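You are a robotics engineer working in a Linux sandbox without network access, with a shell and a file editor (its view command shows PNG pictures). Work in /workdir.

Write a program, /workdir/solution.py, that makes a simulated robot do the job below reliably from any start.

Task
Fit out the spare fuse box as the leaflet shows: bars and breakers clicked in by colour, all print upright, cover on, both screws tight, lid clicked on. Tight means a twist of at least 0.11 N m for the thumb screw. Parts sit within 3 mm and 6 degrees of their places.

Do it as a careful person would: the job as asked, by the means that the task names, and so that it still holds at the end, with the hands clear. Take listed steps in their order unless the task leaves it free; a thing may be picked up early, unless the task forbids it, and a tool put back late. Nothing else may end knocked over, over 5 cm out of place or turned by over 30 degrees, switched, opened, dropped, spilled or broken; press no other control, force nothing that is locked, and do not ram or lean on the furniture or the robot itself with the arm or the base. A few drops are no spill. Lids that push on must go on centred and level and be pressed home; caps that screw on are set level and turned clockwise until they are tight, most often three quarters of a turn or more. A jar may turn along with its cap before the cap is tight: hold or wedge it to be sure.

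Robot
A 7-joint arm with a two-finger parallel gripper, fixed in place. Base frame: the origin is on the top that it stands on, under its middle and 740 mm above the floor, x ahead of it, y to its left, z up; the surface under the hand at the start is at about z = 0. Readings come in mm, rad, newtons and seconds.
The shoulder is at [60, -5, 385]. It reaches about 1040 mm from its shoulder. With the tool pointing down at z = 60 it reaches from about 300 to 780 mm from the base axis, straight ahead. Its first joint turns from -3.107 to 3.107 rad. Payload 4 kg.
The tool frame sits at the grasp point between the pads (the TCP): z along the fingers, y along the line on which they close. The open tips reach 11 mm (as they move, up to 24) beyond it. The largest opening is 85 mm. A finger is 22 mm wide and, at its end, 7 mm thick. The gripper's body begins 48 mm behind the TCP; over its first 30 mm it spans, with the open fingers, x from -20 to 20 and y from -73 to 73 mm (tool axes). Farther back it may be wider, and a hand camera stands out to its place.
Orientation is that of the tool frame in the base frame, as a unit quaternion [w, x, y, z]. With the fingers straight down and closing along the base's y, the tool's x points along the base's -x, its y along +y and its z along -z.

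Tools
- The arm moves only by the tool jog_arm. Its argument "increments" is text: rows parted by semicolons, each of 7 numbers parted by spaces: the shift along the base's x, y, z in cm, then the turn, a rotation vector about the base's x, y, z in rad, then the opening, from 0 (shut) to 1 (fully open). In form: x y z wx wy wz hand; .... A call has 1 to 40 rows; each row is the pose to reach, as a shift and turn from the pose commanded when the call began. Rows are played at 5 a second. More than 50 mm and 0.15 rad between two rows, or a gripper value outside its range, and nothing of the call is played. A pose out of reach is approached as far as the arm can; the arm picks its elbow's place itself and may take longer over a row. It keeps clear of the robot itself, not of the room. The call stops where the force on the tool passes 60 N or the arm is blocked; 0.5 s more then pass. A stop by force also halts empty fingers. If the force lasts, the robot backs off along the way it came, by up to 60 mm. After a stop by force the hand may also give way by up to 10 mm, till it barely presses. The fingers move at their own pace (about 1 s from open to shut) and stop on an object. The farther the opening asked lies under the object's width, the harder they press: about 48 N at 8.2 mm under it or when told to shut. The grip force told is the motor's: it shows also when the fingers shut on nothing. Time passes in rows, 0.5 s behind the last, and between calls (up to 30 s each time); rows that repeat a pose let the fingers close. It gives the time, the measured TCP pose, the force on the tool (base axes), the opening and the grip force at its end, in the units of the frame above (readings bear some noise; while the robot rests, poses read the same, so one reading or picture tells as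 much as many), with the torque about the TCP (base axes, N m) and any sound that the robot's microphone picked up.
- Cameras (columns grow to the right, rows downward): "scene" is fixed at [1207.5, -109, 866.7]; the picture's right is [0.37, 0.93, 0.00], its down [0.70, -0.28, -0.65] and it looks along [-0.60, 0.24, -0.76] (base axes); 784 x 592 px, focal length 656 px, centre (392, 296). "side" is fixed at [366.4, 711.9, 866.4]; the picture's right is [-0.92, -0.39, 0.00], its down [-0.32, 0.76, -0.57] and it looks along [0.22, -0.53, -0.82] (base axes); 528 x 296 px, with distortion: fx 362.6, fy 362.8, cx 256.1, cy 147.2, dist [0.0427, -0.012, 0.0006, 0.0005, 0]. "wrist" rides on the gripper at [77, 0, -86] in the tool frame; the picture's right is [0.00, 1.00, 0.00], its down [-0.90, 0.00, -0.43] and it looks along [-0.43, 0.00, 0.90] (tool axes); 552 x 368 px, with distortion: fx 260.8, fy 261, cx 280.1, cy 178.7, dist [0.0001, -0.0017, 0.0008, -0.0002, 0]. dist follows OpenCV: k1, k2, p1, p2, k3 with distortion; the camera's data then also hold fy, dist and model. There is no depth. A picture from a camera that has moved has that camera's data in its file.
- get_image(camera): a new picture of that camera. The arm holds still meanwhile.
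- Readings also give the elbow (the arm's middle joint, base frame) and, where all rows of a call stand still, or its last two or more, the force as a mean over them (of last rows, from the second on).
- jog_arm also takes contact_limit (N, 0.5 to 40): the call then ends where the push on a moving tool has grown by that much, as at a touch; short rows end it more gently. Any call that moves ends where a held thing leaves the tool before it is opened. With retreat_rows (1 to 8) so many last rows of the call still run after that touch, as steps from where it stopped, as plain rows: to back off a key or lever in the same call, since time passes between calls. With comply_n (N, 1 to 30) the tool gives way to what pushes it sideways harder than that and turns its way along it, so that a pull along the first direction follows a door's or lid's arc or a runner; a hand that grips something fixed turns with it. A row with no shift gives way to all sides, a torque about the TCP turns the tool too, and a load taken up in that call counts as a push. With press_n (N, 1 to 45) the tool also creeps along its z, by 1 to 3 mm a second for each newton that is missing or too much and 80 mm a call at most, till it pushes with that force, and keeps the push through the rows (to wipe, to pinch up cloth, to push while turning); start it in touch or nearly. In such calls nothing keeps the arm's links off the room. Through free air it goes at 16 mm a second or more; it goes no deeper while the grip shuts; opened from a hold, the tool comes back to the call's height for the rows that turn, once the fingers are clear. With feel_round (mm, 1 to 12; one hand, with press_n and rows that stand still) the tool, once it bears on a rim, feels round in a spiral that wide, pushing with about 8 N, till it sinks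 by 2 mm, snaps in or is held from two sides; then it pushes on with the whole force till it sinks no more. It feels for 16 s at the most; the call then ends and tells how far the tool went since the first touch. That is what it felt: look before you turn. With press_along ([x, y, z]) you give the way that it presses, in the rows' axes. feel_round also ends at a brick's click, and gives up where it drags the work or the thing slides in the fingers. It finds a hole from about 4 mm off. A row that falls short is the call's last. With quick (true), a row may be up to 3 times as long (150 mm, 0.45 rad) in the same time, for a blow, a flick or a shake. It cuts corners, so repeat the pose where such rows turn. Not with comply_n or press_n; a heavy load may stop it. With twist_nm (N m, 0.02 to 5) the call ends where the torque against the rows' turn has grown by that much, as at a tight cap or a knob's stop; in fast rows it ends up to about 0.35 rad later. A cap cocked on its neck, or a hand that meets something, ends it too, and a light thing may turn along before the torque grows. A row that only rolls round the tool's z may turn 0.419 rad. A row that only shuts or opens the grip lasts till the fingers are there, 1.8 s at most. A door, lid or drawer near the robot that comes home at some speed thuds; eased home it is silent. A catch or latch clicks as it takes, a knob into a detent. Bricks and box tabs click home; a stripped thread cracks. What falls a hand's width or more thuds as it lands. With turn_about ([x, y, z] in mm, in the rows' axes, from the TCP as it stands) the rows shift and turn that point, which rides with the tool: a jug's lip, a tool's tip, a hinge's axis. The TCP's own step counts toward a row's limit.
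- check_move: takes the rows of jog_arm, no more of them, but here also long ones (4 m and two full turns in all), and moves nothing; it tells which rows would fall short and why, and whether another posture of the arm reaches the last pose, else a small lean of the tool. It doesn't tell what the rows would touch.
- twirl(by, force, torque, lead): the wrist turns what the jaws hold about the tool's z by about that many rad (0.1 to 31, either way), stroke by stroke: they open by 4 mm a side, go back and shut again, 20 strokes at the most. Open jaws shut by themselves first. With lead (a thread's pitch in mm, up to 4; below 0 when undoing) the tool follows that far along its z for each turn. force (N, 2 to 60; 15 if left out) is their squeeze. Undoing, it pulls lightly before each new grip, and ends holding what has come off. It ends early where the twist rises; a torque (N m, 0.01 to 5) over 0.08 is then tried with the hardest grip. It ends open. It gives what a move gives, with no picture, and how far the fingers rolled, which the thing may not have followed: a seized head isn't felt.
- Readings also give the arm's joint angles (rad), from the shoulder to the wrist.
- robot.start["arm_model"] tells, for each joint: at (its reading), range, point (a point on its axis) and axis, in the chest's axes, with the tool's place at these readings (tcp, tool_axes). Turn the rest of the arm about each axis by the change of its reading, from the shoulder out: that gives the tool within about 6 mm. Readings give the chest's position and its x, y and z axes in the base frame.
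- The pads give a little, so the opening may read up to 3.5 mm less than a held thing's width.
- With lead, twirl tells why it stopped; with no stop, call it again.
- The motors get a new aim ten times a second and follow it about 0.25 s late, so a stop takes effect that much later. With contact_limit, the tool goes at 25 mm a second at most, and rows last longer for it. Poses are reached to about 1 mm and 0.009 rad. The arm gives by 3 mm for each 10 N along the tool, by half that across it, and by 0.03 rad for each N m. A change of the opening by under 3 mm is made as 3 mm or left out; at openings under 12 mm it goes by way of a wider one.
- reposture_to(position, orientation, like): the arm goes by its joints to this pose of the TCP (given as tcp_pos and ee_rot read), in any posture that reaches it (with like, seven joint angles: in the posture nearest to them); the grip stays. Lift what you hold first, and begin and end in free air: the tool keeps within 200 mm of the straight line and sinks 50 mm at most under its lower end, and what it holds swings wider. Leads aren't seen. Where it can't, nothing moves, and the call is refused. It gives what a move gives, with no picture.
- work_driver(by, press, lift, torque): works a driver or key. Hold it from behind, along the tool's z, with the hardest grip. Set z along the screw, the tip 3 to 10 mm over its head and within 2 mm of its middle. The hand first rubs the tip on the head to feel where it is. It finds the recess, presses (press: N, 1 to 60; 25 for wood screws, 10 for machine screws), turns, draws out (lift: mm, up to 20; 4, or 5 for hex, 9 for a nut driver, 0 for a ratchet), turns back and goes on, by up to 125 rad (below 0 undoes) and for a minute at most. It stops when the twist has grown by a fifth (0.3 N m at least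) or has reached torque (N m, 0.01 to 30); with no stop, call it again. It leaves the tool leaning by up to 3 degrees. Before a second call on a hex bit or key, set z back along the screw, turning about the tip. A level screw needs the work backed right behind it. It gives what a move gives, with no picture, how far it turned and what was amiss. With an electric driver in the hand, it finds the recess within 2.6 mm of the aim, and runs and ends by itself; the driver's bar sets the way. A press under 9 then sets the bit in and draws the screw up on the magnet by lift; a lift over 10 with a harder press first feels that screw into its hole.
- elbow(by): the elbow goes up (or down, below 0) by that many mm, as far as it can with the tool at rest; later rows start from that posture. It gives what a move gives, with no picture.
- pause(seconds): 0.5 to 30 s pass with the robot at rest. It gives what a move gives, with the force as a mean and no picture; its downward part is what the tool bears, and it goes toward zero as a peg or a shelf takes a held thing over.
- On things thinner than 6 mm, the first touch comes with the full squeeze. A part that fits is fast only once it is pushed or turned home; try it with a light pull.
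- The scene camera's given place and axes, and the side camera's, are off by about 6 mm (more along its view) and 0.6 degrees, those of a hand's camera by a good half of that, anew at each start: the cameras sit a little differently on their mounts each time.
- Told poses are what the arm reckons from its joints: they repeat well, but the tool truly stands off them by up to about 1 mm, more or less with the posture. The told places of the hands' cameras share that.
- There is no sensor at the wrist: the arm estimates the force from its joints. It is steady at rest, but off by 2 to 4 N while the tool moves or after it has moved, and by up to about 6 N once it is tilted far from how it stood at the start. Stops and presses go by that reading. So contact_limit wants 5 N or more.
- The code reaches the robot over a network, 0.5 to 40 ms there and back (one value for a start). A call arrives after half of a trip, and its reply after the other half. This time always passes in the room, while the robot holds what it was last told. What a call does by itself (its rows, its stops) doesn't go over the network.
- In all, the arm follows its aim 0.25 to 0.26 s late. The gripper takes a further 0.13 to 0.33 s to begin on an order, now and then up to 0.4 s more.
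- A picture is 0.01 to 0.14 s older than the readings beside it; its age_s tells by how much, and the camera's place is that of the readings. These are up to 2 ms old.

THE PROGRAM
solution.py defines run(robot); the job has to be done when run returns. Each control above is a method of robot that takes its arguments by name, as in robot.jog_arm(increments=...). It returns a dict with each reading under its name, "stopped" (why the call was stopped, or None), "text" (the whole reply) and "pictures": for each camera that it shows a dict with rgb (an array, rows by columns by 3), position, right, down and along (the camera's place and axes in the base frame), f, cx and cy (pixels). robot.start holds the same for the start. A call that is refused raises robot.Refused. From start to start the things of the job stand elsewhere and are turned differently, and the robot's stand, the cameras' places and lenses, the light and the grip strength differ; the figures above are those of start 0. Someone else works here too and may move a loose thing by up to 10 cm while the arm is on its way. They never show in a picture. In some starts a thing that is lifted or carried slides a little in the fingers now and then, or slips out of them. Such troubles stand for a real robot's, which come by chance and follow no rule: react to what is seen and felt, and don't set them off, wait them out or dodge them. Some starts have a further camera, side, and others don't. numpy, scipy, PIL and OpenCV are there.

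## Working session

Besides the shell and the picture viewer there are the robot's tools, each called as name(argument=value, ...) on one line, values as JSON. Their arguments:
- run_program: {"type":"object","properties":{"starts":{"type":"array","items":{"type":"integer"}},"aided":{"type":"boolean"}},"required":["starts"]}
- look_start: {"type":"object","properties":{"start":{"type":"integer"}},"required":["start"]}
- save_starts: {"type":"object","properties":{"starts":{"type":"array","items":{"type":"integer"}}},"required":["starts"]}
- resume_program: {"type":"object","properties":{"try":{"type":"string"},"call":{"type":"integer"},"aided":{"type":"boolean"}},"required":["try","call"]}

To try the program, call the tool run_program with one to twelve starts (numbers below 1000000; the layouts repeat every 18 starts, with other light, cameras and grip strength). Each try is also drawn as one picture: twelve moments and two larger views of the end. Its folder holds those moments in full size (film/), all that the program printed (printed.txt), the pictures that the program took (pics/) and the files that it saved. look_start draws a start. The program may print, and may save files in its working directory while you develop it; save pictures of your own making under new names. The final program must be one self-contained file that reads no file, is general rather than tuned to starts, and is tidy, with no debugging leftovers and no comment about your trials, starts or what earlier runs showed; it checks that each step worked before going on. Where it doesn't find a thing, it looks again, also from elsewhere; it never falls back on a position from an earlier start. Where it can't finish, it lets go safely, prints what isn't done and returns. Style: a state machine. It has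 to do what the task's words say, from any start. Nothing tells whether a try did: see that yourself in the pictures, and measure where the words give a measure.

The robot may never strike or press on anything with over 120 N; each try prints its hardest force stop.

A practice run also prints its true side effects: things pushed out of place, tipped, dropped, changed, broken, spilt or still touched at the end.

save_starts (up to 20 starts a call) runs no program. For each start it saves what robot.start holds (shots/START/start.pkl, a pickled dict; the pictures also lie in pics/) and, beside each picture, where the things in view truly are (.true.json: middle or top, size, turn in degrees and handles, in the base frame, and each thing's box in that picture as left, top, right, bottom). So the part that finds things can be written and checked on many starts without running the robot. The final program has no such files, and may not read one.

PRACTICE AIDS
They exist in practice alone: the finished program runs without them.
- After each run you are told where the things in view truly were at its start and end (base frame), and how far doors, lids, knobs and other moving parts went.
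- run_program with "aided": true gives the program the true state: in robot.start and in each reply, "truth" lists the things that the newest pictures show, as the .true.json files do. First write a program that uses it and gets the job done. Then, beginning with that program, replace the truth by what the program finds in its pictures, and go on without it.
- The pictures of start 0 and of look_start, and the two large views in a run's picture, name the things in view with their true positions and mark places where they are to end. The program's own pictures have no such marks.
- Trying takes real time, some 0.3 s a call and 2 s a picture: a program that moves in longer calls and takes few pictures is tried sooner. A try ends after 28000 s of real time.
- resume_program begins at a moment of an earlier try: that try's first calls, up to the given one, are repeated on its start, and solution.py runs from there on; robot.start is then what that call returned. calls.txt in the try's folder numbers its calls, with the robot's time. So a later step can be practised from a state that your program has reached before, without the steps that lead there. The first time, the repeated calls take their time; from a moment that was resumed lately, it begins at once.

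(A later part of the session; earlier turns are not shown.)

```bash
cd /workdir; cat src/80_job.py
```

```text
# ----------------------------------------------------------------------------
# The job, as a state machine
# ----------------------------------------------------------------------------

TOUCH = 7.0             # N by which the force grows where a guarded move meets something
MOST_PUSH = 50.0        # N
SQUEEZE = 10.0          # mm under a thing's width that give the full grip
TWIST = 0.17            # N m, with a margin over what counts as tight
PITCH = 0.7
SCREW_TURN = SCREW_RISE / PITCH * 2 * np.pi
MOST_SETBACKS = 10      # for one part
MOST_PICKS = 60         # in all


class Trouble(Exception):
    """A step didn't work out. retry: the state to go on with, if the usual recovery isn't needed."""

    def __init__(self, reason, retry=None):
        super().__init__(reason)
        self.retry = retry


class Job:
    """Each state is a method that does one step, checks it and returns the next state."""

    def __init__(self, robot):
        self.arm, self.bench = Arm(robot), Bench()
        self.eye = Eye(self.arm, self.bench)
        self.planner = Planner(self.bench, self.arm.kinematics)
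        self.part = self.bench.box      # the thing that is being worked on
        self.views = []                 # those that have shown it where it now lies
        self.plan = None
        self.held = None                # its pose in the tool while it is in the hand
        self.gripped = None             # that pose as it was when the fingers shut, or after the last slide
        self.picks = 0
        self.turned = {screw.name: 0.0 for screw in self.bench.screws}
        self.tight = set()

    def run(self, state):
        while state is not None:
            try:
                state = state()
            except (Trouble, self.arm.robot.Refused) as trouble:
                state = self.after(trouble, state)

    def after(self, trouble, state):
        """The state that follows a setback."""
        print(f'{self.part.name}: {trouble}')
        self.part.setbacks += 1
        if state in (self.give_up, self.release):
            return self.release if state == self.give_up else self.report
        if self.part.setbacks > MOST_SETBACKS or self.picks > MOST_PICKS:
            return self.give_up
        if self.bench.leaflet is None:
            return self.find_board
        return getattr(trouble, 'retry', None) or self.recover

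    # Moves that the states share

    def load(self):
        """The bulk of the hand with what it holds."""
        sets = [hand_boxes(round(max(self.arm.opening, self.arm.asked)))]
        return joined(sets + ([] if self.held is None else [boxes_of(self.part.shape.hulls, self.held)]))

    def obstacles(self):
        return self.bench.obstacles(None if self.held is None else self.part)

    def carry(self):
        """Lets the held part follow the hand, if it is still in it."""
        if self.held is not None:
            self.part.pose = self.arm.tool @ self.held
            if not self.arm.holds(self.plan.width):
                raise Trouble('it has left the fingers')

    def route(self, target, onward=()):
        self.arm.lift_elbow()
        return self.planner.route(self.arm.tool, self.arm.joints, target, self.load(), self.obstacles(), onward)

    def follow(self, path):
        arrived = self.arm.play(path + path[-1:])
        self.carry()
        if not arrived or gap(self.arm.tool, path[-1])[0] > 8:
            raise Trouble('the arm was held up')

    def travel(self, target, onward=()):
        """Goes round all obstacles to a pose; if need be, by way of a new posture high over the board."""
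        arm = self.arm
        path = self.route(target, onward)
        if path is None:
            hub = arm.kinematics.hub(arm.tool, self.bench.board[:3, 3])
            self.follow(self.route(hub) or line(arm.tool, pose(arm.tool[:3, :3], hub[:3, 3])))
            arm.repose(arm.kinematics.hub(target, self.bench.board[:3, 3]))
            path = self.route(target, onward)
        if path is None:
            raise Trouble('no way leads there')
        self.follow(path)

    def step_to(self, target, step=15.0, **options):
        """A short straight move. False if it was stopped."""
        arrived = self.arm.move(target, step, **options)
        self.carry()
        return arrived

    def rise(self, height):
        self.arm.play([shift(z=min(way, height)) @ self.arm.tool for way in (3, 8, 16, 28, 45, 70, 100)] + [shift(z=height) @ self.arm.tool])
        self.carry()

    def back_off(self, distance):
        self.arm.play([backed(self.arm.tool, min(way, distance)) for way in (8, 20, 40, 65, STANDOFF, STANDOFF)])

    def let_go(self):
        """Opens the fingers and backs away."""
        self.arm.set_fingers(opening_for(self.plan.width))
        self.held = None
        self.back_off(STANDOFF)

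    def push(self):
        """Presses straight down, giving way to the sides, till something clicks; then takes the load off."""
        arm = self.arm
        arm.nudge((0, 0, 1))
        aim, zero, top = arm.tool[:3, 3], arm.force, arm.tool[2, 3]
        inward = -unit(aim * [1, 1, 0])
        while not arm.clicked and arm.force[2] - zero[2] < MOST_PUSH and arm.tool[2, 3] > top - 9:
            bearing = arm.force[2] - zero[2] > 3
            offset = 0.2 * (arm.force - zero) * [1, 1, 0] * bearing + 0.8 * inward * bearing - 3 * Z
            aim = aim + offset
            if not arm.nudge(offset):
                aim = arm.tool[:3, 3]
                break
        arm.nudge(arm.tool[:3, 3] - aim)
        self.carry()

    # Looks that the states share

    def look(self):
        return self.eye.look(None if self.held is None else self.part)

    def look_from(self, point, distance, heading, pitch):
        """Looks at a point along a heading, so far below the level."""
        camera = self.eye.camera
        rot = tool_rotation(heading, np.pi / 2 - pitch - angle_between(camera[:3, 2], Z))
        self.travel(pose(rot, point - rot @ (camera[:3, 3] + distance * camera[:3, 2])))
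        return self.look()

    def look_round(self, point, distance, count):
        """Views of a point from several sides."""
        views = []
        for _ in range(count):
            target = self.planner.viewpoint(point, distance, self.arm.tool, self.eye.camera, self.load(),
                                            self.obstacles(), [view.eye for view in views])
            if target is not None:
                self.travel(target)
                views.append(self.look())
        return views

    def sweep(self):
        """Views from above that cover the board."""
        board = self.bench.board
        stops = [apply(board, (x, 20, 0)) for x in (270, 90, -90, -250)]
        if np.linalg.norm(stops[0] - self.arm.tool[:3, 3]) > np.linalg.norm(stops[-1] - self.arm.tool[:3, 3]):
            stops.reverse()
        return [self.look_from(stop, 370, yaw_of(board) + np.pi / 2, 88 * DEG) for stop in stops]

    def scour(self, thing):
        """Looks for a missing thing from nearer by, all over the board and beside it."""
        stops = [(x, 150) for x in (400, 200, -300)] + [(x, -70) for x in (-380, -190, 0, 190, 380)]
        for x, y in stops:
            point = apply(self.bench.board, (x, y, 10))
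            if self.eye.find(thing, self.look_round(point, 260, 2), self.bench.places(point, 220)):
                return True
        return False

    def look_at_held(self):
        """Takes a picture and finds how the part sits between the pads; None if it doesn't show there."""
        self.part.pose = self.arm.tool @ self.gripped
        view = self.look()
        result, slid = self.eye.in_hand(self.part, view)
        if result.score < IN_SIGHT:
            return None
        self.part.pose, self.held = result.pose, inverse(self.arm.tool) @ result.pose
        if slid:
            self.gripped = self.held
        return view

    def goal(self):
        """The part's pose in its place, turned as it is planned to arrive."""
        goals = self.bench.box.pose @ self.part.place @ self.part.kind.spins
        return min(goals, key=lambda goal: gap(goal, self.plan.goal)[1])

    def lined_up(self, offset, most_shift, most_angle):
        """Whether the part is over its place, shifted by an offset, and turned as it should be."""
        miss, angle = self.part.kind.misfit(self.part.pose, self.bench.over(self.goal(), offset))
        return np.linalg.norm(miss[:2]) < most_shift and angle < most_angle

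    def look_at_both(self):
        """Brings the poses of the held part and of the box up to date."""
        view = self.look_at_held()
        if view is None:
            raise Trouble('it does not show in the hand')
        if not self.eye.track(self.bench.anchor, view):
            raise Trouble('the box is not where it was')
        tool = self.goal() @ inverse(self.held)
        if clearance(hand_boxes(self.plan.width), tool, self.obstacles())[0] < 0:
            raise Trouble('it has slid too far in the fingers')

    # States: getting to know the bench

    def find_board(self):
        arm, bench = self.arm, self.bench
        self.follow(line(arm.tool, raised(arm.tool, 390)))
        for swing_by in (0.6, -1.2, 0.6):
            bench.board = find_board([self.eye.picture('scene')])
            if bench.board is not None:
                return self.find_leaflet
            self.follow(line(arm.tool, turn(Z, swing_by) @ arm.tool))
        raise Trouble('its board does not show')

    def find_leaflet(self):
        """The leaflet stands tall beside the board; the arm keeps high till it knows where."""
        bench = self.bench
        heading = yaw_of(bench.board) + np.pi / 2
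        self.arm.repose(pose(tool_rotation(heading), apply(bench.board, (0, -40, 390))))
        self.eye.balance([self.look()])
        views = []
        for x in (0, 120, -120):
            views.append(self.look_from(apply(bench.board, (x, 230, 140)), 330, heading, 40 * DEG))
            result = find_leaflet(views, bench.board)
            if result.score > IN_SIGHT:
                bench.leaflet = result.pose
                return self.survey
        raise Trouble('its leaflet does not show')

    def survey(self):
        bench, eye = self.bench, self.eye
        views = eye.balance(self.sweep())
        if not eye.find(bench.anchor, views, bench.places()) and not self.scour(bench.anchor):
            raise Trouble('the box does not show')
        if not eye.calibrated:
            heading, middle = yaw_of(bench.board) + np.pi / 2, apply(bench.box.pose, (0, 0, 10))
            views += [self.look_from(middle, 260, heading + side, pitch * DEG)
                      for side, pitch in ((np.pi / 2, 65), (0, 70), (-np.pi / 2, 75))]
            eye.mount, bench.box.pose = calibrate(BOX.shape, bench.box.pose, views, eye.mount)
            bench.board = fit(BOARD, bench.board, views[:4], (), (20, 20, 0.01, 1e-4, 1e-4, 0.05), (16, 8, 4, 2)).pose
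            eye.calibrated = True
        for thing in [bench.cover, *bench.modules[::-1], *bench.bars, bench.holder, *bench.screws, bench.lid]:
            if not thing.fitted:
                eye.find(thing, views, bench.places())
        return self.choose

    def choose(self):
        """Takes up the leaflet's next step."""
        for step in self.bench.steps:
            left = [part for part in step if not part.fitted]
            loose = [part for part in step if part.kind is SCREW and part.name not in self.tight]
            if left or loose:
                self.part = min(left or loose, key=lambda part: part.setbacks)
                return self.locate if left else self.tighten
        return self.finish

    # States: picking up

    def locate(self):
        part, bench = self.part, self.bench
        if part.pose is None and not self.scour(part):
            raise Trouble('it does not show')
        self.views = self.look_round(part.middle, 170 + part.shape.radius, 2)
        if not self.eye.find(part, self.views, bench.places(part.middle, 130)):
            part.pose = None
            raise Trouble('it is not where it was')
        return self.reach

    def reach(self):
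        arm, part = self.arm, self.part
        self.picks += 1
        self.plan = self.planner.plan(part)
        if self.plan is None or self.picks > MOST_PICKS:
            raise Trouble('no grip can be had')
        arm.asked = opening_for(self.plan.width)
        grip = part.pose @ self.plan.tool
        self.travel(backed(grip, STANDOFF), [grip])
        return self.approach

    def approach(self):
        """Comes to the grip in stages, and looks after each whether the part is still there."""
        part, plan = self.part, self.plan
        for distance in (STANDOFF, 35, 0):
            free = distance == STANDOFF or self.step_to(backed(part.pose @ plan.tool, distance), contact_limit=TOUCH)
            self.views.append(self.look())
            if not (free and self.eye.track(part, self.views[-1], self.views[:-1])):
                self.back_off(STANDOFF - distance)
                raise Trouble('it is not where it was' if free else 'the hand met something', self.locate)
        return self.grasp

    def grasp(self):
        arm, part, plan = self.arm, self.part, self.plan
        self.held = self.gripped = centred(inverse(arm.tool) @ part.pose, plan.tool)
        arm.set_fingers(max(0, plan.width - SQUEEZE))
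        if not arm.holds(plan.width):
            self.let_go()
            raise Trouble('the fingers did not shut on it', self.locate)
        self.rise(60)
        if self.look_at_held() is None:
            raise Trouble('it does not show in the hand')
        return self.bring if plan.final else self.set_down

    def set_down(self):
        goal = self.plan.goal
        tool = goal @ inverse(self.held)
        self.travel(shift(z=30) @ tool, [tool])
        self.look_at_held()
        tool = goal @ inverse(self.held)
        if self.step_to(shift(z=8) @ tool, contact_limit=TOUCH):
            self.step_to(shift(z=-20) @ tool, 1.5, contact_limit=5)
        self.let_go()
        self.part.pose = goal
        return self.locate

    # States: fitting

    def bring(self):
        """Takes the part to just over its place, and looks at both at each halt."""
        first, *halts = self.part.approach
        tool = self.goal() @ inverse(self.held)
        self.travel(self.bench.over(tool, first), [tool])
        self.look_at_both()
        for offset in halts + halts[-1:] * 2:
            if not self.step_to(self.bench.over(self.goal(), offset) @ inverse(self.held), contact_limit=TOUCH):
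                self.rise(50)
                raise Trouble('it met something over its place', self.bring)
            self.look_at_both()
            if offset == halts[-1] and self.lined_up(offset, 2.0, 4 * DEG):
                return self.seat
        raise Trouble('it does not line up with its place')

    def seat(self):
        """Lowers the part till it bears; where it lands on an edge, feels round for the way in."""
        arm, part, bench = self.arm, self.part, self.bench
        arm.clicked = False
        tool = self.goal() @ inverse(self.held)
        self.step_to(bench.over(tool, (0, 0, part.approach[-1][2] - 1.5)), 5)
        self.step_to(bench.over(tool, (0, 0, -4)), 2, contact_limit=TOUCH)
        if not arm.clicked and arm.tool[2, 3] - tool[2, 3] > part.proud:
            arm.play([arm.tool] * 5, press_n=8, feel_round=4, press_along=[0, 0, -1])
            self.carry()
        sunk = arm.tool[2, 3] - tool[2, 3] <= part.proud
        if not (arm.clicked or sunk and self.look_at_held() and self.lined_up((0, 0, 0), 8 if part.kind is SCREW else 4, 12 * DEG)):
            self.rise(60)
            raise Trouble('it does not go into its place', self.bring if part.setbacks % 2 == 0 else None)
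        return self.press

    def press(self):
        """Clicks the part in with the grip that the hand has on it, and lets go."""
        arm, part = self.arm, self.part
        if part.kind.knob is not None and not arm.clicked:
            self.push()
        else:
            arm.nudge((0, 0, 2))
        self.let_go()
        if part.kind.knob is None:
            return self.check
        return self.note if arm.clicked else self.poke

    def poke(self):
        """Clicks the part in with the shut fingers."""
        arm, part = self.arm, self.part
        goal = self.goal()
        point = apply(goal, part.kind.knob) + tip_reach(0) * Z
        tool = max((pose(tool_rotation(yaw_of(goal) + side), point) for side in (np.pi / 2, -np.pi / 2)),
                   key=lambda tool: arm.kinematics.ease(tool)[0])
        arm.asked = 0
        self.travel(shift(z=30) @ tool, [tool])
        if self.step_to(shift(z=8) @ tool, contact_limit=TOUCH):
            self.step_to(shift(z=-3) @ tool, 2, contact_limit=TOUCH)
            self.push()
        home = arm.tool[2, 3] - tool[2, 3]
        self.rise(80)
        if not arm.clicked:
            raise Trouble(f'it did not click, and stands {home:.1f} mm proud', self.locate)
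        return self.note

    def check(self):
        """Looks whether a part that doesn't click has stayed in its place."""
        part, goal = self.part, self.goal()
        part.pose = goal
        views = self.look_round(part.middle, 170 + part.shape.radius, 2)
        found = self.eye.find(part, views, self.bench.places(part.middle, 130))
        miss, angle = part.kind.misfit(part.pose, goal)
        if not found or np.linalg.norm(miss) > 3.5 or angle > (3 if part.kind.turns else 15) * DEG:
            raise Trouble('it has not stayed in its place', self.locate)
        return self.note

    def note(self):
        self.part.fitted = True
        self.bench.put(self.bench.box, self.bench.box.pose)
        return self.choose

    def tighten(self):
        """Twirls the screw down till the twist no longer moves it."""
        arm, screw = self.arm, self.part
        sunk = min(SCREW_RISE, self.turned[screw.name] / SCREW_TURN * SCREW_RISE)
        arm.asked = 32
        for height in (60, 0):
            point = apply(screw.pose, (0, 0, 17.5 + tip_reach(19) - sunk))
            tool = pose(tool_rotation(np.arctan2(point[1], point[0]) + np.pi), point)
            if height:
                self.travel(shift(z=height) @ tool, [tool])
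                if not self.eye.track(self.bench.anchor, self.look()):
                    raise Trouble('the box is not where it was')
            elif not self.step_to(tool, contact_limit=TOUCH):
                raise Trouble('the hand met something')
        firm = False
        while not firm and self.turned[screw.name] < 2 * SCREW_TURN:
            reply = arm.call('twirl', by=31, torque=TWIST, lead=PITCH)
            rolled = float(reply['fingers rolled'])
            self.turned[screw.name] += rolled
            if reply['stopped'] and 'torque asked' not in reply['stopped']:
                arm.asked = arm.opening
                raise Trouble(reply['stopped'])
            firm = bool(reply['stopped']) and rolled < 0.5
        arm.asked = 32
        self.rise(80)
        if not firm:
            self.turned[screw.name], screw.fitted = 0.0, False
            raise Trouble('its thread has not taken', self.locate)
        if self.turned[screw.name] < 0.6 * SCREW_TURN:
            raise Trouble('it binds before it is down', self.tighten)
        self.tight.add(screw.name)
        return self.choose

    # States: setbacks and the end

    def plan_aside(self):
        plan = self.planner.lay_aside(self.part, self.arm.tool, self.plan.width)
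        if plan is None:
            raise Trouble('there is no room to set it down', self.bring if self.plan.final else self.set_down)
        self.plan = plan
        self.held = self.gripped = inverse(plan.tool)

    def recover(self):
        """Frees the hand and looks the bench over anew."""
        arm, bench, part = self.arm, self.bench, self.part
        if self.held is not None and arm.holds(self.plan.width):
            self.rise(60)
            self.eye.find(bench.anchor, self.look_round(bench.box.middle, 330, 2), bench.places(bench.box.middle, 130))
            self.look_at_held()
            self.plan_aside()
            return self.set_down
        if self.held is not None:
            self.held = part.pose = None
            arm.set_fingers(opening_for(self.plan.width))
        self.back_off(STANDOFF)
        return self.survey

    def give_up(self):
        """Sets what the hand holds down on a free spot."""
        if self.held is not None:
            self.plan_aside()
            self.set_down()
        return self.release

    def release(self):
        """Lowers what the hand still holds till it bears on something, lets go and stands clear."""
        if self.held is not None:
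            self.arm.move(shift(z=-apply(self.part.pose, self.part.shape.corners)[:, 2].min()) @ self.arm.tool, 5, contact_limit=TOUCH)
            self.let_go()
        self.back_off(STANDOFF)
        return self.report

    def finish(self):
        self.rise(100)
        return self.report

    def report(self):
        undone = [f'{part.name} not fitted' for part in self.bench.parts if not part.fitted]
        undone += [f'{screw.name} not tight' for screw in self.bench.screws if screw.name not in self.tight]
        print('Not done: ' + ', '.join(undone) if undone else 'The fuse box is fitted out.')


def run(robot):
    job = Job(robot)
    job.run(job.find_board)
```

```bash
cd /workdir; cat dev/hook.py dev/quick.py dev/build.sh dev/lg.sh dev/lf.sh dev/k4.py dev/groups.py dev/sub.py; ls runs | tail -20
```

```text
# ---- development hooks ----
import pickle, time, traceback
np.set_printoptions(precision=2, suppress=True, linewidth=200)
LOG = open('log.txt', 'w')
DEV = dict(calls=0, pics=0, job=None, t0=time.time())
def log(*a): print(*a, file=LOG, flush=True)
def show(T): return 'None' if T is None else f"{np.round(T[:3,3],1)} rpy {np.round(Rotation.from_matrix(T[:3,:3]).as_euler('xyz',degrees=True),1)}"
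KNOWN = {'mean force', "joints allow a turn about the tool's z of", 'stopped', 'text', 'clock', 'tcp_pos', 'ee_rot', 'force', 'torque', 'gripper_width', 'grasp_force', 'joint angles', 'elbow', 'chest position', 'chest axes', 'truth', 'pictures'}
_call = Arm.call
def call(self, name, **k):
    r = _call(self, name, **k); DEV['calls'] += 1
    o = ' '.join(f'{a[:5]}={b}' for a, b in k.items() if a not in ('increments', 'like', 'position', 'orientation', 'press_along'))
    extra = [l for l in r['text'].split('\n') if l.split(':')[0] not in KNOWN]
    log(f"   #{DEV['calls']} t={r['clock']:.0f} {name[:5]}x{k.get('increments','').count(';')+1} {o or ''} -> {np.array(r['tcp_pos'])} F{np.array(r['force'])} w{r['gripper_width']}", (r['stopped'] or '')[:int(60 if name == 'jog_arm' else 400)], [e for e in extra if e != r['stopped']] or '')
    return r
Arm.call = call
_picture = Eye.picture
def picture(self, camera):
    DEV['calls'] += 1
    r = self.arm.robot.get_image(camera=camera); DEV['truth'] = r.get('truth')
    return r['pictures'][camera]
Eye.picture = picture
def snapshot(job):
    b = job.bench
    return dict(board=b.board, leaflet=b.leaflet, poses=[t.pose for t in b.things], fitted=[t.fitted for t in b.things], gain=job.eye.gain, mount=job.eye.mount, told=job.eye.told,
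                held=job.held, gripped=job.gripped, part=None if job.part is None else b.things.index(job.part), plan=None if job.plan is None else tuple(job.plan), asked=job.arm.asked, calls=DEV['calls'], joints=job.arm.joints, tool=job.arm.tool, opening=job.arm.opening, reading={k: v for k, v in job.arm.reading.items() if k not in ('pictures', 'text')}, extra={k: v for k, v in vars(job).items() if k in ('picks', 'turned', 'tight')}, setbacks=[t.setbacks for t in b.things])
_look = Eye.look
def look(self, *a):
    v = _look(self, *a); DEV['pics'] += 1
    p = dict(v.picture); p['rgb'] = cv2.imencode('.png', p['rgb'])[1]
    pickle.dump(dict(picture=p, truth=DEV.get('truth'), **snapshot(DEV['job'])), open(f"v{DEV['pics']:03d}.pk", 'wb')); log(f"   #{DEV['calls']} picture v{DEV['pics']:03d}")
    return v
Eye.look = look
def traced(cls, name, fmt):
    f = getattr(cls, name)
    def g(self, *a, **k):
        t = time.process_time(); before = getattr(a[0], 'pose', None) if a else None
        r = f(self, *a, **k); log('  ', name, fmt(self, a, r, before), f'({time.process_time()-t:.1f}s)'); return r
    setattr(cls, name, g)
def moved_by(a, b): return '' if a is None or b is None else 'moved %s %.1fdeg' % (b[:3, 3] - a[:3, 3], gap(a, b)[1] / DEG)
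traced(Eye, 'refit', lambda s, a, r, b: f'{a[0].name} x{len(a[1])} {r.score:.2f} n{r.count:.0f} {moved_by(b, r.pose)}')
traced(Eye, 'track', lambda s, a, r, b: f'{a[0].name} {r} {moved_by(b, a[0].pose)} {true_err(a[0], a[0].pose, s.arm.tool)}')
traced(Eye, 'find', lambda s, a, r, b: f'{a[0].name} {r} {show(a[0].pose)} {moved_by(b, a[0].pose)}')
NAMES = {'fuse box': 'spare', 'cover': 'fuse box cover', 'blue bar': 'blue neu', 'green bar': 'green ear', 'main switch': 'wide', 'green breaker': 'six', 'red breaker': 'ten', 'blue breaker': 'twenty amp', 'yellow breaker': 'twenty-five', 'purple breaker': 'thirty', 'left screw': 'thumb', 'right screw': 'thumb', 'lid': 'smoked'}
def true_err(thing, frame, tool):
    t = DEV.get('truth'); t = t.get('things') if isinstance(t, dict) else t
    m = apply(frame, thing.shape.middle)
    c = [x for x in t or [] if x['name'].startswith(NAMES[thing.name]) and 'centre' in x]
    if not c: return ''
    c = min(c, key=lambda x: np.linalg.norm(x['centre'] - m))
    return f"TRUE {np.round(apply(inverse(tool), c['centre']), 1)} err {np.round((m - c['centre']) @ tool[:3, :3], 1)} tilt {c.get('tilt')}/{np.arccos(min(1, frame[2, 2])) / DEG:.0f} "
import warnings, resource; warnings.simplefilter('ignore')
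traced(Eye, 'in_hand', lambda s, a, r, b: f'{true_err(a[0], r[0].pose, s.arm.tool)}{"SLID " * r[1]}{r[0].score:.2f} n{r[0].count:.0f} intool {moved_by(inverse(s.arm.tool) @ b, inverse(s.arm.tool) @ r[0].pose)} inbox {show(inverse(s.bench.box.pose) @ r[0].pose) if s.bench.box.pose is not None else None}')
traced(Planner, 'plan', lambda s, a, r, b: 'None' if r is None else f'final={r.final} w={r.width} tool {show(r.tool)} lean {np.arccos(-(b @ r.tool)[2, 2]) / DEG:.0f}>{np.arccos(min(1, -(r.goal @ r.tool)[2, 2])) / DEG:.0f} goal {show(r.goal)}')
STATES = 'find_board find_leaflet survey choose locate reach approach grasp set_down bring seat press poke check note tighten recover give_up release finish'.split()
def as_state(name):
    f = getattr(Job, name)
    def g(self):
        log(f"== {name} {self.part.name if self.part else ''} #{DEV['calls']} t={self.arm.reading['clock']:.0f} real={time.time()-DEV['t0']:.0f}" + (f" cpu={time.process_time():.0f} mem={resource.getrusage(0).ru_maxrss >> 10}" if name in ('note', 'finish') else ''))
        pickle.dump(snapshot(self), open(f"s{DEV['calls']:04d}_{name}.pk", 'wb'))
        return f(self)
    g.__name__ = name; setattr(Job, name, g)
for _n in STATES: as_state(_n)
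def restore(job, s):
    b = job.bench; b.board, b.leaflet = s['board'], s['leaflet']
    for t, p, f in zip(b.things, s['poses'], s['fitted']): t.pose, t.fitted = p, f
    job.eye.gain, job.eye.mount, job.eye.told = s['gain'], s['mount'], s['told']; job.held = s['held']; job.gripped = s.get('gripped', s['held']); job.arm.asked = s['asked']
    b.box.fitted = job.eye.calibrated = b.box.pose is not None; b.box.fitted = True; vars(job).update(s.get('extra', {}))
    job.part = None if s['part'] is None else b.things[s['part']]; job.plan = s['plan'] and Plan(*(tuple(s['plan']) + (0,) * 3)[:len(Plan._fields)]); DEV['calls'] = s['calls']
RESUME = None
class Proxy:
    def __init__(self, robot, start): self._r, self.start = robot, start
    def __getattr__(self, n): return getattr(self._r, n)
def run(robot):
    if RESUME:
        start, snap, pic, calls = pickle.loads(RESUME)
        now = robot.start
        robot = Proxy(robot, dict(start, pictures={'wrist': dict(pic, rgb=np.zeros((20, 20, 3), np.uint8))}))
    job = DEV['job'] = Job(robot)
    if RESUME:
        restore(job, snap); job.arm.reading = now if 'tcp_pos' in now else snap['reading']; DEV['calls'] = calls
    pickle.dump({k: v for k, v in robot.start.items() if k != 'pictures'}, open('start.pk', 'wb'))
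    try: main(job)
    except Exception: log(traceback.format_exc()); print(traceback.format_exc()[-400:])
def main(job): job.run(job.find_board)
_after = Job.after
def after(self, trouble, state):
    log('!! TROUBLE', self.part.name, trouble); return _after(self, trouble, state)
Job.after = after
_fl = find_leaflet
def find_leaflet(*a):
    r = _fl(*a); log('   leaflet', round(r.score, 2), show(r.pose)); return r

def tighten(self):
    self.tight.add(self.part.name); return self.choose
Job.tighten = tighten
#!/bin/sh
cd /workdir; cat src/*.py "$@" > solution.py; python3 -m py_compile solution.py
#!/bin/sh
# lg.sh run [from-pattern] : brief log
cat /workdir/runs/$1*/log.txt | sed -n "/${2:-.}/,\$p" | grep -v "picture v\|jog_ax[0-9]*  -> [^F]*F[^w]*w[0-9.]* *$\|== choose" | sed 's/  */ /g; s/\[ /[/g; s/ \]/]/g; s/([0-9].[0-9]s)//' | cut -c1-${3:-200}
#!/bin/sh
# lf.sh run [from] [width]: full log
cat /workdir/runs/$1*/log.txt | sed -n "/${2:-.}/,\$p" | grep -v "refit" | sed 's/  */ /g; s/\[ /[/g; s/ \]/]/g; s/([0-9].[0-9]s)//' | cut -c1-${3:-220}
exec(open('/workdir/dev/groups.py').read())
# find() on every locate/check pair
import os
def load(r,ks):
    vs=[vload(r,k) for k in ks]; n=r.split('start')[1]
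    if r.startswith('026'):
        m=pickle.load(open(f'dev/nm{n}.pk','rb'))
        for v in vs: v.frame=v.told@m
    e=Eye.__new__(Eye); e.bench=vs[0].bench; e.bench.box.fitted=True; e.bench.put(e.bench.box,e.bench.box.pose); return vs,e,vs[0].part
if __name__=='__main__':
  for r in sys.argv[1:]:
    out=[]
    for st,name,ks in states(r):
        if st not in('locate','check') or len(ks)!=2 or not re.search(os.environ.get('ONLY',''),name): continue
        vs,e,p=load(r,ks)
        if p.pose is None: continue
        ok=e.find(p,vs,e.bench.places(p.middle,130)); x=tr(r,ks[0],name,p.middle) or tr(r,ks[1],name,p.middle)
        sc=rated(p.shape,fit(p.shape,p.pose,vs,e.bench.others(p),[.1]*3+[.001]*3,(2,)),vs).score
        if not x: print(r,ks,name,'no truth',ok,round(sc,2)); continue
        d=p.middle-x['centre']; t=np.arccos(min(1,p.pose[2,2]))/DEG
        out.append(np.r_[d,sc])
        if np.linalg.norm(d)>2.5 or abs(t-x['tilt'])>4 or not ok or sc<.4 or st=='check' and 'screw' in name: print(r[9:],ks[0],st,name,ok,d.round(1),f"tilt {x['tilt']}/{t:.0f} {sc:.2f}",flush=True)
    print(r,len(out),'median',np.median(out,0),flush=True)
exec(open('/workdir/dev/k1.py').read().split("if __name__")[0])
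import re
TN={'fuse box':'spare','cover':'fuse box cover','blue bar':'blue neu','green bar':'green ear','main switch':'wide','green breaker':'six','red breaker':'ten','blue breaker':'twenty amp','yellow breaker':'twenty-five','purple breaker':'thirty','left screw':'thumb','right screw':'thumb','lid':'smoked'}
def states(r):
    """[(state, part, [view numbers])]"""
    out=[]
    for l in open(rundir(r)+'/log.txt'):
        if l.startswith('=='): out.append((l.split()[1],' '.join(l.split('#')[0].split()[2:]),[]))
        if 'picture v' in l: out[-1][2].append(int(l.split()[-1][1:]))
    return out
def tr(r,n,name,near):
    c=[x for x in truth(r,n) if x['name'].startswith(TN[name])]
    return min(c,key=lambda x:np.linalg.norm(x['centre']-near)) if c else None
def picks(r):
    s=states(r)
    return [(a[1],a[2][-2:],c[2]) for a,b,c,d in zip(s,s[1:],s[2:],s[3:]) if (a[0],c[0],d[0])==('locate','approach','grasp')]
def sub(p,*pairs):
    p='/workdir/'+p; s=open(p).read()
    for a,b in pairs:
        assert s.count(a)==1,(p,a,s.count(a)); s=s.replace(a,b)
    open(p,'w').write(s)
014_start1
015_start1
016_start1
017_start1
018_start1
019_start1
020_start1
021_start1
022_start1
023_start1
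024_start1
025_start3
025_start4
025_start9
026_start0
026_start10
026_start14
026_start3
026_start4
026_start6
```

```bash
cd /workdir; cat dev/lib.py dev/w.py dev/v.py dev/res.py; df -h . | tail -1
```

```text
import glob,pickle,sys,time,json
for _f in sorted(glob.glob('/workdir/src/*.py')): exec(compile(open(_f).read(),_f,'exec'))
np.set_printoptions(precision=2,suppress=True,linewidth=170)
def draw(view,items,k=3,crop=None,others=(),rot=True,pad=25):
    im=np.clip(255*(np.clip(view.picture['rgb']/255.,0,1))**0.8,0,255).astype(np.uint8)[:,:,::-1]
    im=cv2.resize(im,None,fx=k,fy=k,interpolation=cv2.INTER_CUBIC); allp=[]
    for shape,T in items:
        o=Outline(shape,T,view,[x for x in others if x[1] is not T],3); m,w=o.misses(T,0.9); allp.append(o.pixels)
        for p,ww in zip(o.pixels,w/o.worth):
            cv2.circle(im,tuple(int(v) for v in np.round(((p+.5)*k-.5)*4)),4,(0,255,0) if ww>.4 else (0,0,255),-1,cv2.LINE_AA,2)
    if crop=='auto':
        p=np.concatenate(allp)
        crop=None if len(p)==0 else [int(max(0,p[:,0].min()-pad)),int(max(0,p[:,1].min()-pad)),int(p[:,0].max()+pad),int(p[:,1].max()+pad)]
    if crop: im=im[int(crop[1]*k):int(crop[3]*k),int(crop[0]*k):int(crop[2]*k)]
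    return np.ascontiguousarray(im[::-1,::-1]) if rot else im
def mont(ims,out,cols=3,maxw=1900):
    h=max(i.shape[0] for i in ims); w=max(i.shape[1] for i in ims)
    ims=[cv2.copyMakeBorder(i,0,h-i.shape[0],0,w-i.shape[1],0) for i in ims]
    while len(ims)%cols: ims.append(ims[0]*0)
    m=np.vstack([np.hstack(ims[i:i+cols]) for i in range(0,len(ims),cols)])
    if m.shape[1]>maxw: m=cv2.resize(m,None,fx=maxw/m.shape[1],fy=maxw/m.shape[1],interpolation=cv2.INTER_AREA)
    cv2.imwrite(out,m)
def show(T): return f"{np.round(T[:3,3],2)} rpy {np.round(Rotation.from_matrix(T[:3,:3]).as_euler('xyz',degrees=True),2)}"
FIXZ=1e-3
def dims(shape,Ts,viewsets,reach=3,others=()):
    """how far each distinct face coordinate should move"""
    keys={};rows=[]
    for i,(T,views) in enumerate(zip(Ts,viewsets)):
        for v in views:
            o=Outline(shape,T,v,others,reach); m,w=o.misses(T,1.2); S=o.slopes(T,apply(T,shape.middle)); loc=S[:,:3]@T[:3,:3]
            for p,mm,ww,s,l in zip(o.points,m,w,S,loc):
                r={('T',i,k):s[k] for k in range(6)}
                rod=[q for q in shape.rods if abs(np.hypot(p[0]-q[0],p[1]-q[1])-q[2])<.02 and q[3]-.02<p[2]<q[4]+.02]
                if rod:
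                    q=rod[-1]; r[('r',round(q[2],1))]=l[:2]@unit(p[:2]-q[:2]); r[('x',abs(round(q[0],1)))]=l[0]*np.sign(q[0])
                    if min(abs(p[2]-q[3]),abs(p[2]-q[4]))<.02: r[('z',round(p[2],1))]=l[2]
                else:
                    for a in range(3):
                        if np.abs(np.r_[shape.low[:,a],shape.high[:,a]]-p[a]).min()<1e-6: r[('xyz'[a],abs(round(p[a],1)))]=l[a]*(np.sign(p[a]) if a<2 else 1)
                for k in r: keys.setdefault(k,len(keys))
                rows.append((r,mm,ww))
    A=np.zeros((len(rows),len(keys))); b=np.array([r[1] for r in rows]); w0=np.array([r[2] for r in rows])
    for j,(r,_,_) in enumerate(rows):
        for k,v in r.items(): A[j,keys[k]]=v
    reg=np.array([[1e-3,1e-3,FIXZ,FIXZ*1e3+1,FIXZ*1e3+1,1][k[2]] if k[0]=='T' else 1. for k in keys]); w=w0
    for it in range(5):
        H=(A.T*w)@A+np.diag(reg); x=np.linalg.solve(H,(A.T*w)@b); w=w0/(1+((b-A@x)/.5)**2)
    sd=np.sqrt(np.diag(np.linalg.inv(H)))
    for a in 'xyzr': print(a,' '.join(f"{k[1]:g}>{k[1]+x[j]:.1f}"+('?' if sd[j]>.45 else '') for k,j in sorted((k,j) for k,j in keys.items() if k[0]==a) if sd[j]<.8))
def wire(im,view,boxes,k,col=(0,255,0)):
    S=grid([-1,1],[-1,1],[-1,1])
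    for c,a,h in zip(*boxes):
        p=(view.project(c+(S*h)@a.T)+.5)*k-.5
        for i in range(8):
            for j in range(i):
                if (S[i]!=S[j]).sum()==1: cv2.line(im,tuple(int(x) for x in p[i]),tuple(int(x) for x in p[j]),col,1,cv2.LINE_AA)
    return im
def big(view,k,gam=0.6): return cv2.resize((255*(view.picture['rgb'][:,:,::-1]/255.)**gam).astype(np.uint8),None,fx=k,fy=k,interpolation=cv2.INTER_CUBIC)
def ld(run,n):
    d=pickle.load(open(f'/workdir/runs/{run}/{n}.pkl','rb')); d['p']=list(d['pictures'].values())[0]; return d
NAMES={'spare fuse box':'box','fuse box cover':'cover','blue neutral bar':'bbar','green earth bar':'gbar','wide main switch module':'main','six amp breaker':'green','ten amp breaker':'red','twenty amp breaker':'blue','twenty-five amp breaker':'yellow','thirty-two amp breaker':'purple','thumb screw':'screw','smoked lid':'lid'}
RUNS=[0,1,3,4,7,9,10,14,16,17]
def load(n,run='006'):
    r=f'{run}_start{n}'; st=pickle.load(open(f'/workdir/runs/{r}/start.pk','rb'))
    D={f.split('/')[-1][:-4]:pickle.load(open(f,'rb')) for f in sorted(glob.glob(f'/workdir/runs/{r}/*.pkl'))}
    g=colour_gain([D[k]['pictures']['wrist'] for k in ('s0','s1','s2','s3')]); V={}
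    for k,d in D.items():
        V[k]=View(d['pictures']['wrist'],g); mask_hand(V[k],d['tool'],d['opening']); V[k].tool=d['tool']
    return st,V
at=lambda x,y,yaw,z=10:shift(x,y,z)@turn(Z,yaw*DEG)
KD=dict(box=BOX,cover=COVER,green=BREAKERS[GREEN],red=BREAKERS[RED],blue=BREAKERS[BLUE],yellow=BREAKERS[YELLOW],purple=BREAKERS[PURPLE],bbar=BARS[BLUE],gbar=BARS[GREEN],main=MAIN,holder=HOLDER,screw=SCREW,screw2=SCREW,lid=LID)
SH={k:v.shape for k,v in KD.items()}
def variants(t,shape):
    c=shift(*t['centre'])@turn(Z,t['yaw']*DEG); m=shift(*-shape.middle); a=t['tilt']*DEG
    if t['tilt']<3: return [c@m]
    if 'main' in t['name'] or 'breaker' in t['name']:
        return [c@turn(Z,k*np.pi/2)@turn(Y,s*a)@m for k in range(4) for s in (1,-1)]
    return [c@turn(X,s*a)@m for s in (1,-1)]
def named(truth):
    r={}
    for t in truth:
        if t['name'] in NAMES:
            k=NAMES[t['name']]; r[k+'2' if k in r else k]=t
    return r
def near_views(V,shape,T,n=4):
    p=apply(T,shape.corners); vs=[v for v in V.values() if v.sees(p).mean()>.6]
    return sorted(vs,key=lambda v:np.linalg.norm(v.eye-T[:3,3]))[:n]
def rundir(r): return sorted(glob.glob(f'/workdir/runs/{r}*'))[0]
def bench_of(s):
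    b=Bench(); b.board,b.leaflet=s['board'],s['leaflet']
    for t,p,f in zip(b.things,s['poses'],s['fitted']): t.pose,t.fitted=p,f
    return b
def vload(r,n):
    s=pickle.load(open(f'{rundir(r)}/v{n:03d}.pk','rb')); p=dict(s['picture']); p['rgb']=cv2.imdecode(p['rgb'],1)
    v=View(p,s['gain'],s['mount']); v.s=s; v.tool=s['tool']; v.bench=bench_of(s); v.part=None if s['part'] is None else v.bench.things[s['part']]; mask_hand(v,s['tool'],s['opening'],None if s['held'] is None else apply(s['held'],v.part.shape.corners))
    return v
def raw(v,k=2,crop=None,gam=0.7):
    im=big(v,k,gam)
    if crop: im=im[int(crop[1]*k):int(crop[3]*k),int(crop[0]*k):int(crop[2]*k)]
    return np.ascontiguousarray(im[::-1,::-1])
def sload(r,c):
    d=rundir(r); s=pickle.load(open(sorted(glob.glob(f'{d}/s{c:04d}_*.pk'),key=__import__('os').path.getmtime)[-1],'rb')); b=bench_of(s); K=Kinematics(pickle.load(open(f'{d}/start.pk','rb')))
    return s,b,Planner(b,K),K,None if s['part'] is None else b.things[s['part']]
def follow(K,q,frames):
    Q=[]
    for target in frames:
        for _ in range(3):
            tool,points,axes=K.forward(q)
            e=np.r_[(target[:3,3]-tool[:3,3])/300,rotation_vector(target[:3,:3]@tool[:3,:3].T)]
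            J=np.r_[np.cross(axes,tool[:3,3]-points).T/300,axes.T]; q=q+J.T@np.linalg.solve(J@J.T+1e-3*np.eye(6),e)
        Q.append(q)
    return np.array(Q)
exec(open('/workdir/dev/lib.py').read())
# w.py k cols half run:n ... crops about the current part, outline drawn unless n ends in r
k,cols,h=float(sys.argv[1]),int(sys.argv[2]),int(sys.argv[3]); ims=[]
for a in sys.argv[4:]:
    r,n=a.split(':'); v=vload(r,int(n.rstrip('r'))); p=v.part
    c=np.clip(v.project(p.middle[None])[0],h,np.array(v.clear.shape[::-1])-h).astype(int); crop=[c[0]-h,c[1]-h,c[0]+h,c[1]+h]
    im=draw(v,[] if n[-1]=='r' else [(p.shape,p.pose)],k,crop,v.bench.others())
    cv2.putText(im,a[-9:].replace('start',''),(5,18),0,0.55,(0,255,255),2); ims.append(im)
mont(ims,'/workdir/v/o.png',cols)
exec(open('/workdir/dev/lib.py').read())
# v.py run mode k cols n n n ; mode r = raw, d = drawn part+box ; crop via env C
import os
r,mode,k,cols=sys.argv[1],sys.argv[2],float(sys.argv[3]),int(sys.argv[4]); crop=eval(os.environ.get('C','None')); ims=[]
for n in map(int,sys.argv[5:]):
    v=vload(r,n); b=v.bench
    im=raw(v,k,crop) if mode=='r' else draw(v,[(t.shape,t.pose) for t in b.things if t.pose is not None and (mode=='a' or t in (v.part,b.box))],k,crop,b.others())
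    cv2.putText(im,str(n),(5,18),0,0.6,(0,255,255),2); ims.append(im)
mont(ims,'/workdir/v/o.png',cols)
# res.py run snapshot_call resume_call [exp.py | state]
import sys,glob,pickle,subprocess,os
d=sorted(glob.glob(f'/workdir/runs/{sys.argv[1]}*'))[0]; c=int(sys.argv[2])
f=sorted(glob.glob(f'{d}/s{c:04d}_*.pk'),key=os.path.getmtime)[-1]; state=f.split('/')[-1][6:-3]
pic=dict(pickle.load(open(sorted(glob.glob(f'{d}/v*.pk'))[0],'rb'))['picture'],rgb=None)
blob=pickle.dumps((pickle.load(open(f'{d}/start.pk','rb')),pickle.load(open(f,'rb')),pic,int(sys.argv[3])))
a=sys.argv[4] if len(sys.argv)>4 else state
code=open(a).read() if a.endswith('.py') else f'def main(job): job.run(job.{a})\n'
open('/workdir/dev/_r.py','w').write(f'RESUME = {blob!r}\n'+code)
subprocess.run(['/workdir/dev/build.sh','dev/hook.py','dev/_r.py']); print(d.split('/')[-1],state)
/dev/vda        252G  2.8G   79G   4% /
```

```bash
cd /workdir; dev/lf.sh 026_start3 "== bring right screw" 230 | head -70
```

```text
== bring right screw #532 t=944 real=1332
 #533 t=948 jog_ax15 -> [669.3 -148.4 146.4] F[-0.4 0.5 -1.] w21.5 
 #534 picture v171
 in_hand TRUE [14.4 1.6 15.2] err [-4.3 -1. 11.2] tilt 112/0 0.29 n76 intool moved [0.21 0.54 0.22] 0.1deg inbox [105.6 -0.2 92.2] rpy [0.2 0.2 0.2] 
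 track cover True moved [-0.3 -0.72 -1.2] 0.2deg TRUE [-91.6 -0.3 96.6] err [2.2 1. -1.2] tilt 0/0 
 #535 t=950 jog_ax3 conta=7.0 -> [668.4 -149.2 120.4] F[-0.8 0.7 -0.7] w21.5 
 #536 picture v172
 in_hand TRUE [14.5 1.7 15.2] err [-4.5 -1.4 11.1] tilt 111/0 0.34 n76 intool moved [0.14 0.32 0.06] 0.0deg inbox [104.9 -0.3 67.9] rpy [0.1 0.1 -0.2] 
 track cover True moved [-0.25 0.45 -0.33] 0.0deg TRUE [-93.7 -0.7 71.] err [1.7 0.9 -0.8] tilt 0/0 
== seat right screw #536 t=950 real=1342
 #537 t=951 jog_ax2 -> [669. -147.9 118.5] F[-0.3 0.5 -0.2] w21.5 
 #538 t=954 jog_ax11 conta=7.0 -> [668.1 -149. 101.7] F[0.3 1. 3.5] w21.5 
 #539 picture v173
 in_hand TRUE [14. 1. 14.5] err [-3.7 -0.9 11.9] tilt 111/0 0.35 n72 intool moved [0.4 0.11 0.27] 0.1deg inbox [105.3 -0.3 49.3] rpy [0.1 0.2 0.3] 
== press right screw #539 t=954 real=1348
 #540 t=955 jog_ax3 -> [668.1 -149. 102.6] F[0.6 0.7 1.6] w21.5 
 #541 t=956 jog_ax1 -> [668.1 -149. 102.6] F[0.6 0.7 1.6] w30.0 
 #542 t=958 jog_ax6 -> [671. -151.1 193.6] F[-0.4 0.1 0.4] w30.0 
== check right screw #542 t=958 real=1354
 #543 t=959 jog_ax2 -> [660.3 -147.3 170.3] F[-0.8 1.5 0.2] w30.0 
 #544 picture v174
 #545 t=961 jog_ax5 -> [644.8 -111.7 155.6] F[1.1 1.5 1.4] w30.0 
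 #546 picture v175
 find right screw True [676.9 -160. 62.7] rpy [0. 0. -47.6] moved [3.52 -5.56 -0.19] 0.0deg 
!! TROUBLE right screw it has not stayed in its place
== locate right screw #546 t=961 real=1358
 #547 t=962 jog_ax3 -> [658. -133.5 165.9] F[-0.4 1.9 -0.9] w30.0 
 #548 picture v176
 #549 t=964 jog_ax7 -> [673.1 -170.1 170.7] F[-0.6 0.7 -1.] w30.0 
 #550 picture v177
 find right screw True [677.5 -161.5 62.5] rpy [-0. 0. -47.6] moved [0.56 -1.52 -0.17] 0.0deg 
== reach right screw #550 t=964 real=1362
 plan final=True w=19.2 tool [-0. 0. 39.1] rpy [180. 0. 180.] lean 0>0 goal [673.4 -154.4 62.9] rpy [0. -0. 57.4] 
 #551 t=974 jog_ax8 -> [678. -162.1 191.3] F[-1.3 2.3 1.] w30.0 
== approach right screw #551 t=974 real=1376
 #552 picture v178
 track right screw True moved [0.03 -0.04 -0.11] 0.0deg TRUE [3. -0.1 109.3] err [-3.5 0.2 5.1] tilt 90/0 
 #553 t=977 jog_ax5 conta=7.0 -> [677.3 -161. 136.] F[0.3 2.6 0.7] w30.0 
 #554 picture v179
 track right screw True moved [0.04 0.04 -0.06] 0.0deg TRUE [4.2 0. 54.] err [-3.5 0.1 5.1] tilt 90/0 
 #555 t=980 jog_ax4 conta=7.0 -> [677.5 -162. 101.8] F[-0.3 0.4 0.] w30.0 
 #556 picture v180
 track right screw True moved [0.02 0.07 -0.35] 0.0deg TRUE [3.1 -0.5 19.8] err [-3.6 0.1 5.5] tilt 90/0 
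== grasp right screw #556 t=980 real=1383
 #557 t=981 jog_ax1 -> [677.4 -161.8 101.7] F[0. 0.4 0.2] w19.5 
 #558 t=983 jog_ax8 -> [677.6 -161.6 161.8] F[-1.5 1.2 -0.5] w19.5 
 #559 picture v181
 in_hand TRUE [3.3 -0.2 18.8] err [-3.8 0.5 6.7] tilt 91/0 0.39 n76 intool moved [0.06 0.28 0.2] 0.0deg inbox [112.7 -2.2 111.2] rpy [0.1 -0. 179.8] 
== bring right screw #559 t=983 real=1388
 #560 t=986 jog_ax12 -> [673.7 -154.7 143.1] F[0. 1.3 0.9] w19.5 
 #561 picture v182
 in_hand TRUE [4.1 0.5 20.1] err [-4.8 -1. 5.2] tilt 91/0 0.46 n76 intool moved [-0.14 -0.41 0.02] 0.0deg inbox [105.7 0.6 92.7] rpy [-0.1 0. 105.] 
 track cover True moved [0.17 -0.41 0.1] 0.2deg TRUE [-29.1 103.4 84.8] err [1.5 -1.8 -0.8] tilt 0/0 
 #562 t=989 jog_ax3 conta=7.0 -> [673.1 -155. 119.2] F[-0.6 0.9 0.4] w19.5 
 #563 picture v183
 in_hand TRUE [3.6 0.2 19.2] err [-4.2 -0.7 6.1] tilt 91/0 0.46 n76 intool moved [-0.14 -0.46 0.01] 0.1deg inbox [105.3 -0.1 68.5] rpy [0.1 -0. 105.1] 
 track cover True moved [-0.17 -0.05 0.22] 0.1deg TRUE [-29.9 103. 60.9] err [1.7 -1.7 -1.] tilt 0/0 
== seat right screw #563 t=989 real=1397
 #564 t=990 jog_ax2 -> [673.1 -154.9 116.8] F[-0.2 1.1 0.4] w19.5 
 #565 t=992 jog_ax10 conta=7.0 -> [673.3 -154.7 101.3] F[-2.3 1.7 4.] w19.5 
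 #566 picture v184
 in_hand TRUE [3.1 0.8 19.3] err [-3.9 -1.2 5.7] tilt 91/0 0.50 n72 intool moved [-0.25 -0.43 -0.22] 0.1deg inbox [105.2 0.5 50.7] rpy [-0.1 -0. 105.] 
== press right screw #566 t=992 real=1403
 #567 t=994 jog_ax3 -> [672.4 -154.4 101.2] F[-1. 1. 0.9] w19.5 
 #568 t=995 jog_ax1 -> [672.4 -154.4 101.2] F[-0.9 1.3 0.5] w29.5 
 #569 t=996 jog_ax6 -> [672.3 -154.2 192.3] F[-0.1 0.6 -1.5] w29.5 
== check right screw #569 t=996 real=1409
 #570 t=998 jog_ax2 -> [678.3 -141.2 170.8] F[-1.5 2.1 -1.3] w29.5 
 #571 picture v185
 #572 t=999 jog_ax6 -> [652.7 -182.8 165.4] F[-0.8 0.6 -0.8] w29.5 
```

```bash
cd /workdir; dev/lg.sh 026_start3 "== locate right screw" 200 | grep -v "refit\|^ #" | head -50
```

```text
== locate right screw #518 t=920 real=1302
 find right screw True [288.6 -21.8 -12.4] rpy [4.9 16.7 -8.] moved [-24.53 14.77 -24.94] 155.0deg 
== reach right screw #523 t=926 real=1308
 plan final=True w=19.2 tool [-6.4 0. 41.9] rpy [180. 7.5 0.] lean 25>7 goal [674.1 -153.9 64.8] rpy [0. -0.1 -47.4] 
== approach right screw #524 t=935 real=1321
 track right screw True moved [-1.12 -0.63 0.33] 3.4deg TRUE [33.2 -1. 103.6] err [-4.2 0.5 11.3] tilt 90/19 
 track right screw True moved [-0.64 -0.36 0.49] 2.4deg TRUE [21.9 0.3 48.6] err [-4.1 0.1 11.2] tilt 90/21 
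 track right screw True moved [-0.68 -0.14 0.59] 2.5deg TRUE [14.1 0.7 15.3] err [-4.2 -0.3 10.9] tilt 90/23 
== grasp right screw #529 t=941 real=1327
 in_hand TRUE [14.3 1.7 15.2] err [-4.6 -1.9 10.8] tilt 90/23 0.28 n75 intool moved [-0.24 -0.13 -0.16] 0.0deg inbox [-254.4 -196.3 37.7] rpy [-3.4 23.2 25.4] 
== bring right screw #532 t=944 real=1332
 in_hand TRUE [14.4 1.6 15.2] err [-4.3 -1. 11.2] tilt 112/0 0.29 n76 intool moved [0.21 0.54 0.22] 0.1deg inbox [105.6 -0.2 92.2] rpy [0.2 0.2 0.2] 
 track cover True moved [-0.3 -0.72 -1.2] 0.2deg TRUE [-91.6 -0.3 96.6] err [2.2 1. -1.2] tilt 0/0 
 in_hand TRUE [14.5 1.7 15.2] err [-4.5 -1.4 11.1] tilt 111/0 0.34 n76 intool moved [0.14 0.32 0.06] 0.0deg inbox [104.9 -0.3 67.9] rpy [0.1 0.1 -0.2] 
 track cover True moved [-0.25 0.45 -0.33] 0.0deg TRUE [-93.7 -0.7 71.] err [1.7 0.9 -0.8] tilt 0/0 
== seat right screw #536 t=950 real=1342
 in_hand TRUE [14. 1. 14.5] err [-3.7 -0.9 11.9] tilt 111/0 0.35 n72 intool moved [0.4 0.11 0.27] 0.1deg inbox [105.3 -0.3 49.3] rpy [0.1 0.2 0.3] 
== press right screw #539 t=954 real=1348
== check right screw #542 t=958 real=1354
 find right screw True [676.9 -160. 62.7] rpy [0. 0. -47.6] moved [3.52 -5.56 -0.19] 0.0deg 
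!! TROUBLE right screw it has not stayed in its place
== locate right screw #546 t=961 real=1358
 find right screw True [677.5 -161.5 62.5] rpy [-0. 0. -47.6] moved [0.56 -1.52 -0.17] 0.0deg 
== reach right screw #550 t=964 real=1362
 plan final=True w=19.2 tool [-0. 0. 39.1] rpy [180. 0. 180.] lean 0>0 goal [673.4 -154.4 62.9] rpy [0. -0. 57.4] 
== approach right screw #551 t=974 real=1376
 track right screw True moved [0.03 -0.04 -0.11] 0.0deg TRUE [3. -0.1 109.3] err [-3.5 0.2 5.1] tilt 90/0 
 track right screw True moved [0.04 0.04 -0.06] 0.0deg TRUE [4.2 0. 54.] err [-3.5 0.1 5.1] tilt 90/0 
 track right screw True moved [0.02 0.07 -0.35] 0.0deg TRUE [3.1 -0.5 19.8] err [-3.6 0.1 5.5] tilt 90/0 
== grasp right screw #556 t=980 real=1383
 in_hand TRUE [3.3 -0.2 18.8] err [-3.8 0.5 6.7] tilt 91/0 0.39 n76 intool moved [0.06 0.28 0.2] 0.0deg inbox [112.7 -2.2 111.2] rpy [0.1 -0. 179.8] 
== bring right screw #559 t=983 real=1388
 in_hand TRUE [4.1 0.5 20.1] err [-4.8 -1. 5.2] tilt 91/0 0.46 n76 intool moved [-0.14 -0.41 0.02] 0.0deg inbox [105.7 0.6 92.7] rpy [-0.1 0. 105.] 
 track cover True moved [0.17 -0.41 0.1] 0.2deg TRUE [-29.1 103.4 84.8] err [1.5 -1.8 -0.8] tilt 0/0 
 in_hand TRUE [3.6 0.2 19.2] err [-4.2 -0.7 6.1] tilt 91/0 0.46 n76 intool moved [-0.14 -0.46 0.01] 0.1deg inbox [105.3 -0.1 68.5] rpy [0.1 -0. 105.1] 
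 track cover True moved [-0.17 -0.05 0.22] 0.1deg TRUE [-29.9 103. 60.9] err [1.7 -1.7 -1.] tilt 0/0 
== seat right screw #563 t=989 real=1397
 in_hand TRUE [3.1 0.8 19.3] err [-3.9 -1.2 5.7] tilt 91/0 0.50 n72 intool moved [-0.25 -0.43 -0.22] 0.1deg inbox [105.2 0.5 50.7] rpy [-0.1 -0. 105.] 
== press right screw #566 t=992 real=1403
== check right screw #569 t=996 real=1409
 find right screw True [672.9 -154.9 63.5] rpy [0. 0. 57.6] moved [-0.74 -0.29 0.17] 0.1deg 
== note right screw #573 t=999 real=1414 cpu=146 mem=384
== locate lid #573 t=999 real=1414
 find lid True [704.1 -292.5 9.8] rpy [-0. 0. 121.8] moved [-0.11 -0.05 -0.55] 0.0deg 
== reach lid #577 t=1004 real=1419
 plan final=True w=60.0 tool [1.7 0. 24.2] rpy [180. -7.5 180.] lean 8>8 goal [602.6 -77.3 79.5] rpy [0.1 0. 132.6] 
== approach lid #578 t=1008 real=1424
 track lid True moved [0.27 0.12 -0.18] 0.1deg TRUE [-7.9 -1.2 104.3] err [1.3 0.4 0.6] tilt 0/0 
 track lid True moved [0.04 0.15 -0.05] 0.1deg TRUE [-3.6 -0. 48.6] err [1.2 0.3 0.6] tilt 0/0 
 track lid True moved [-0.12 0.03 0.01] 0.0deg TRUE [-2.5 0. 14.2] err [1.1 0.4 0.6] tilt 0/0 
```

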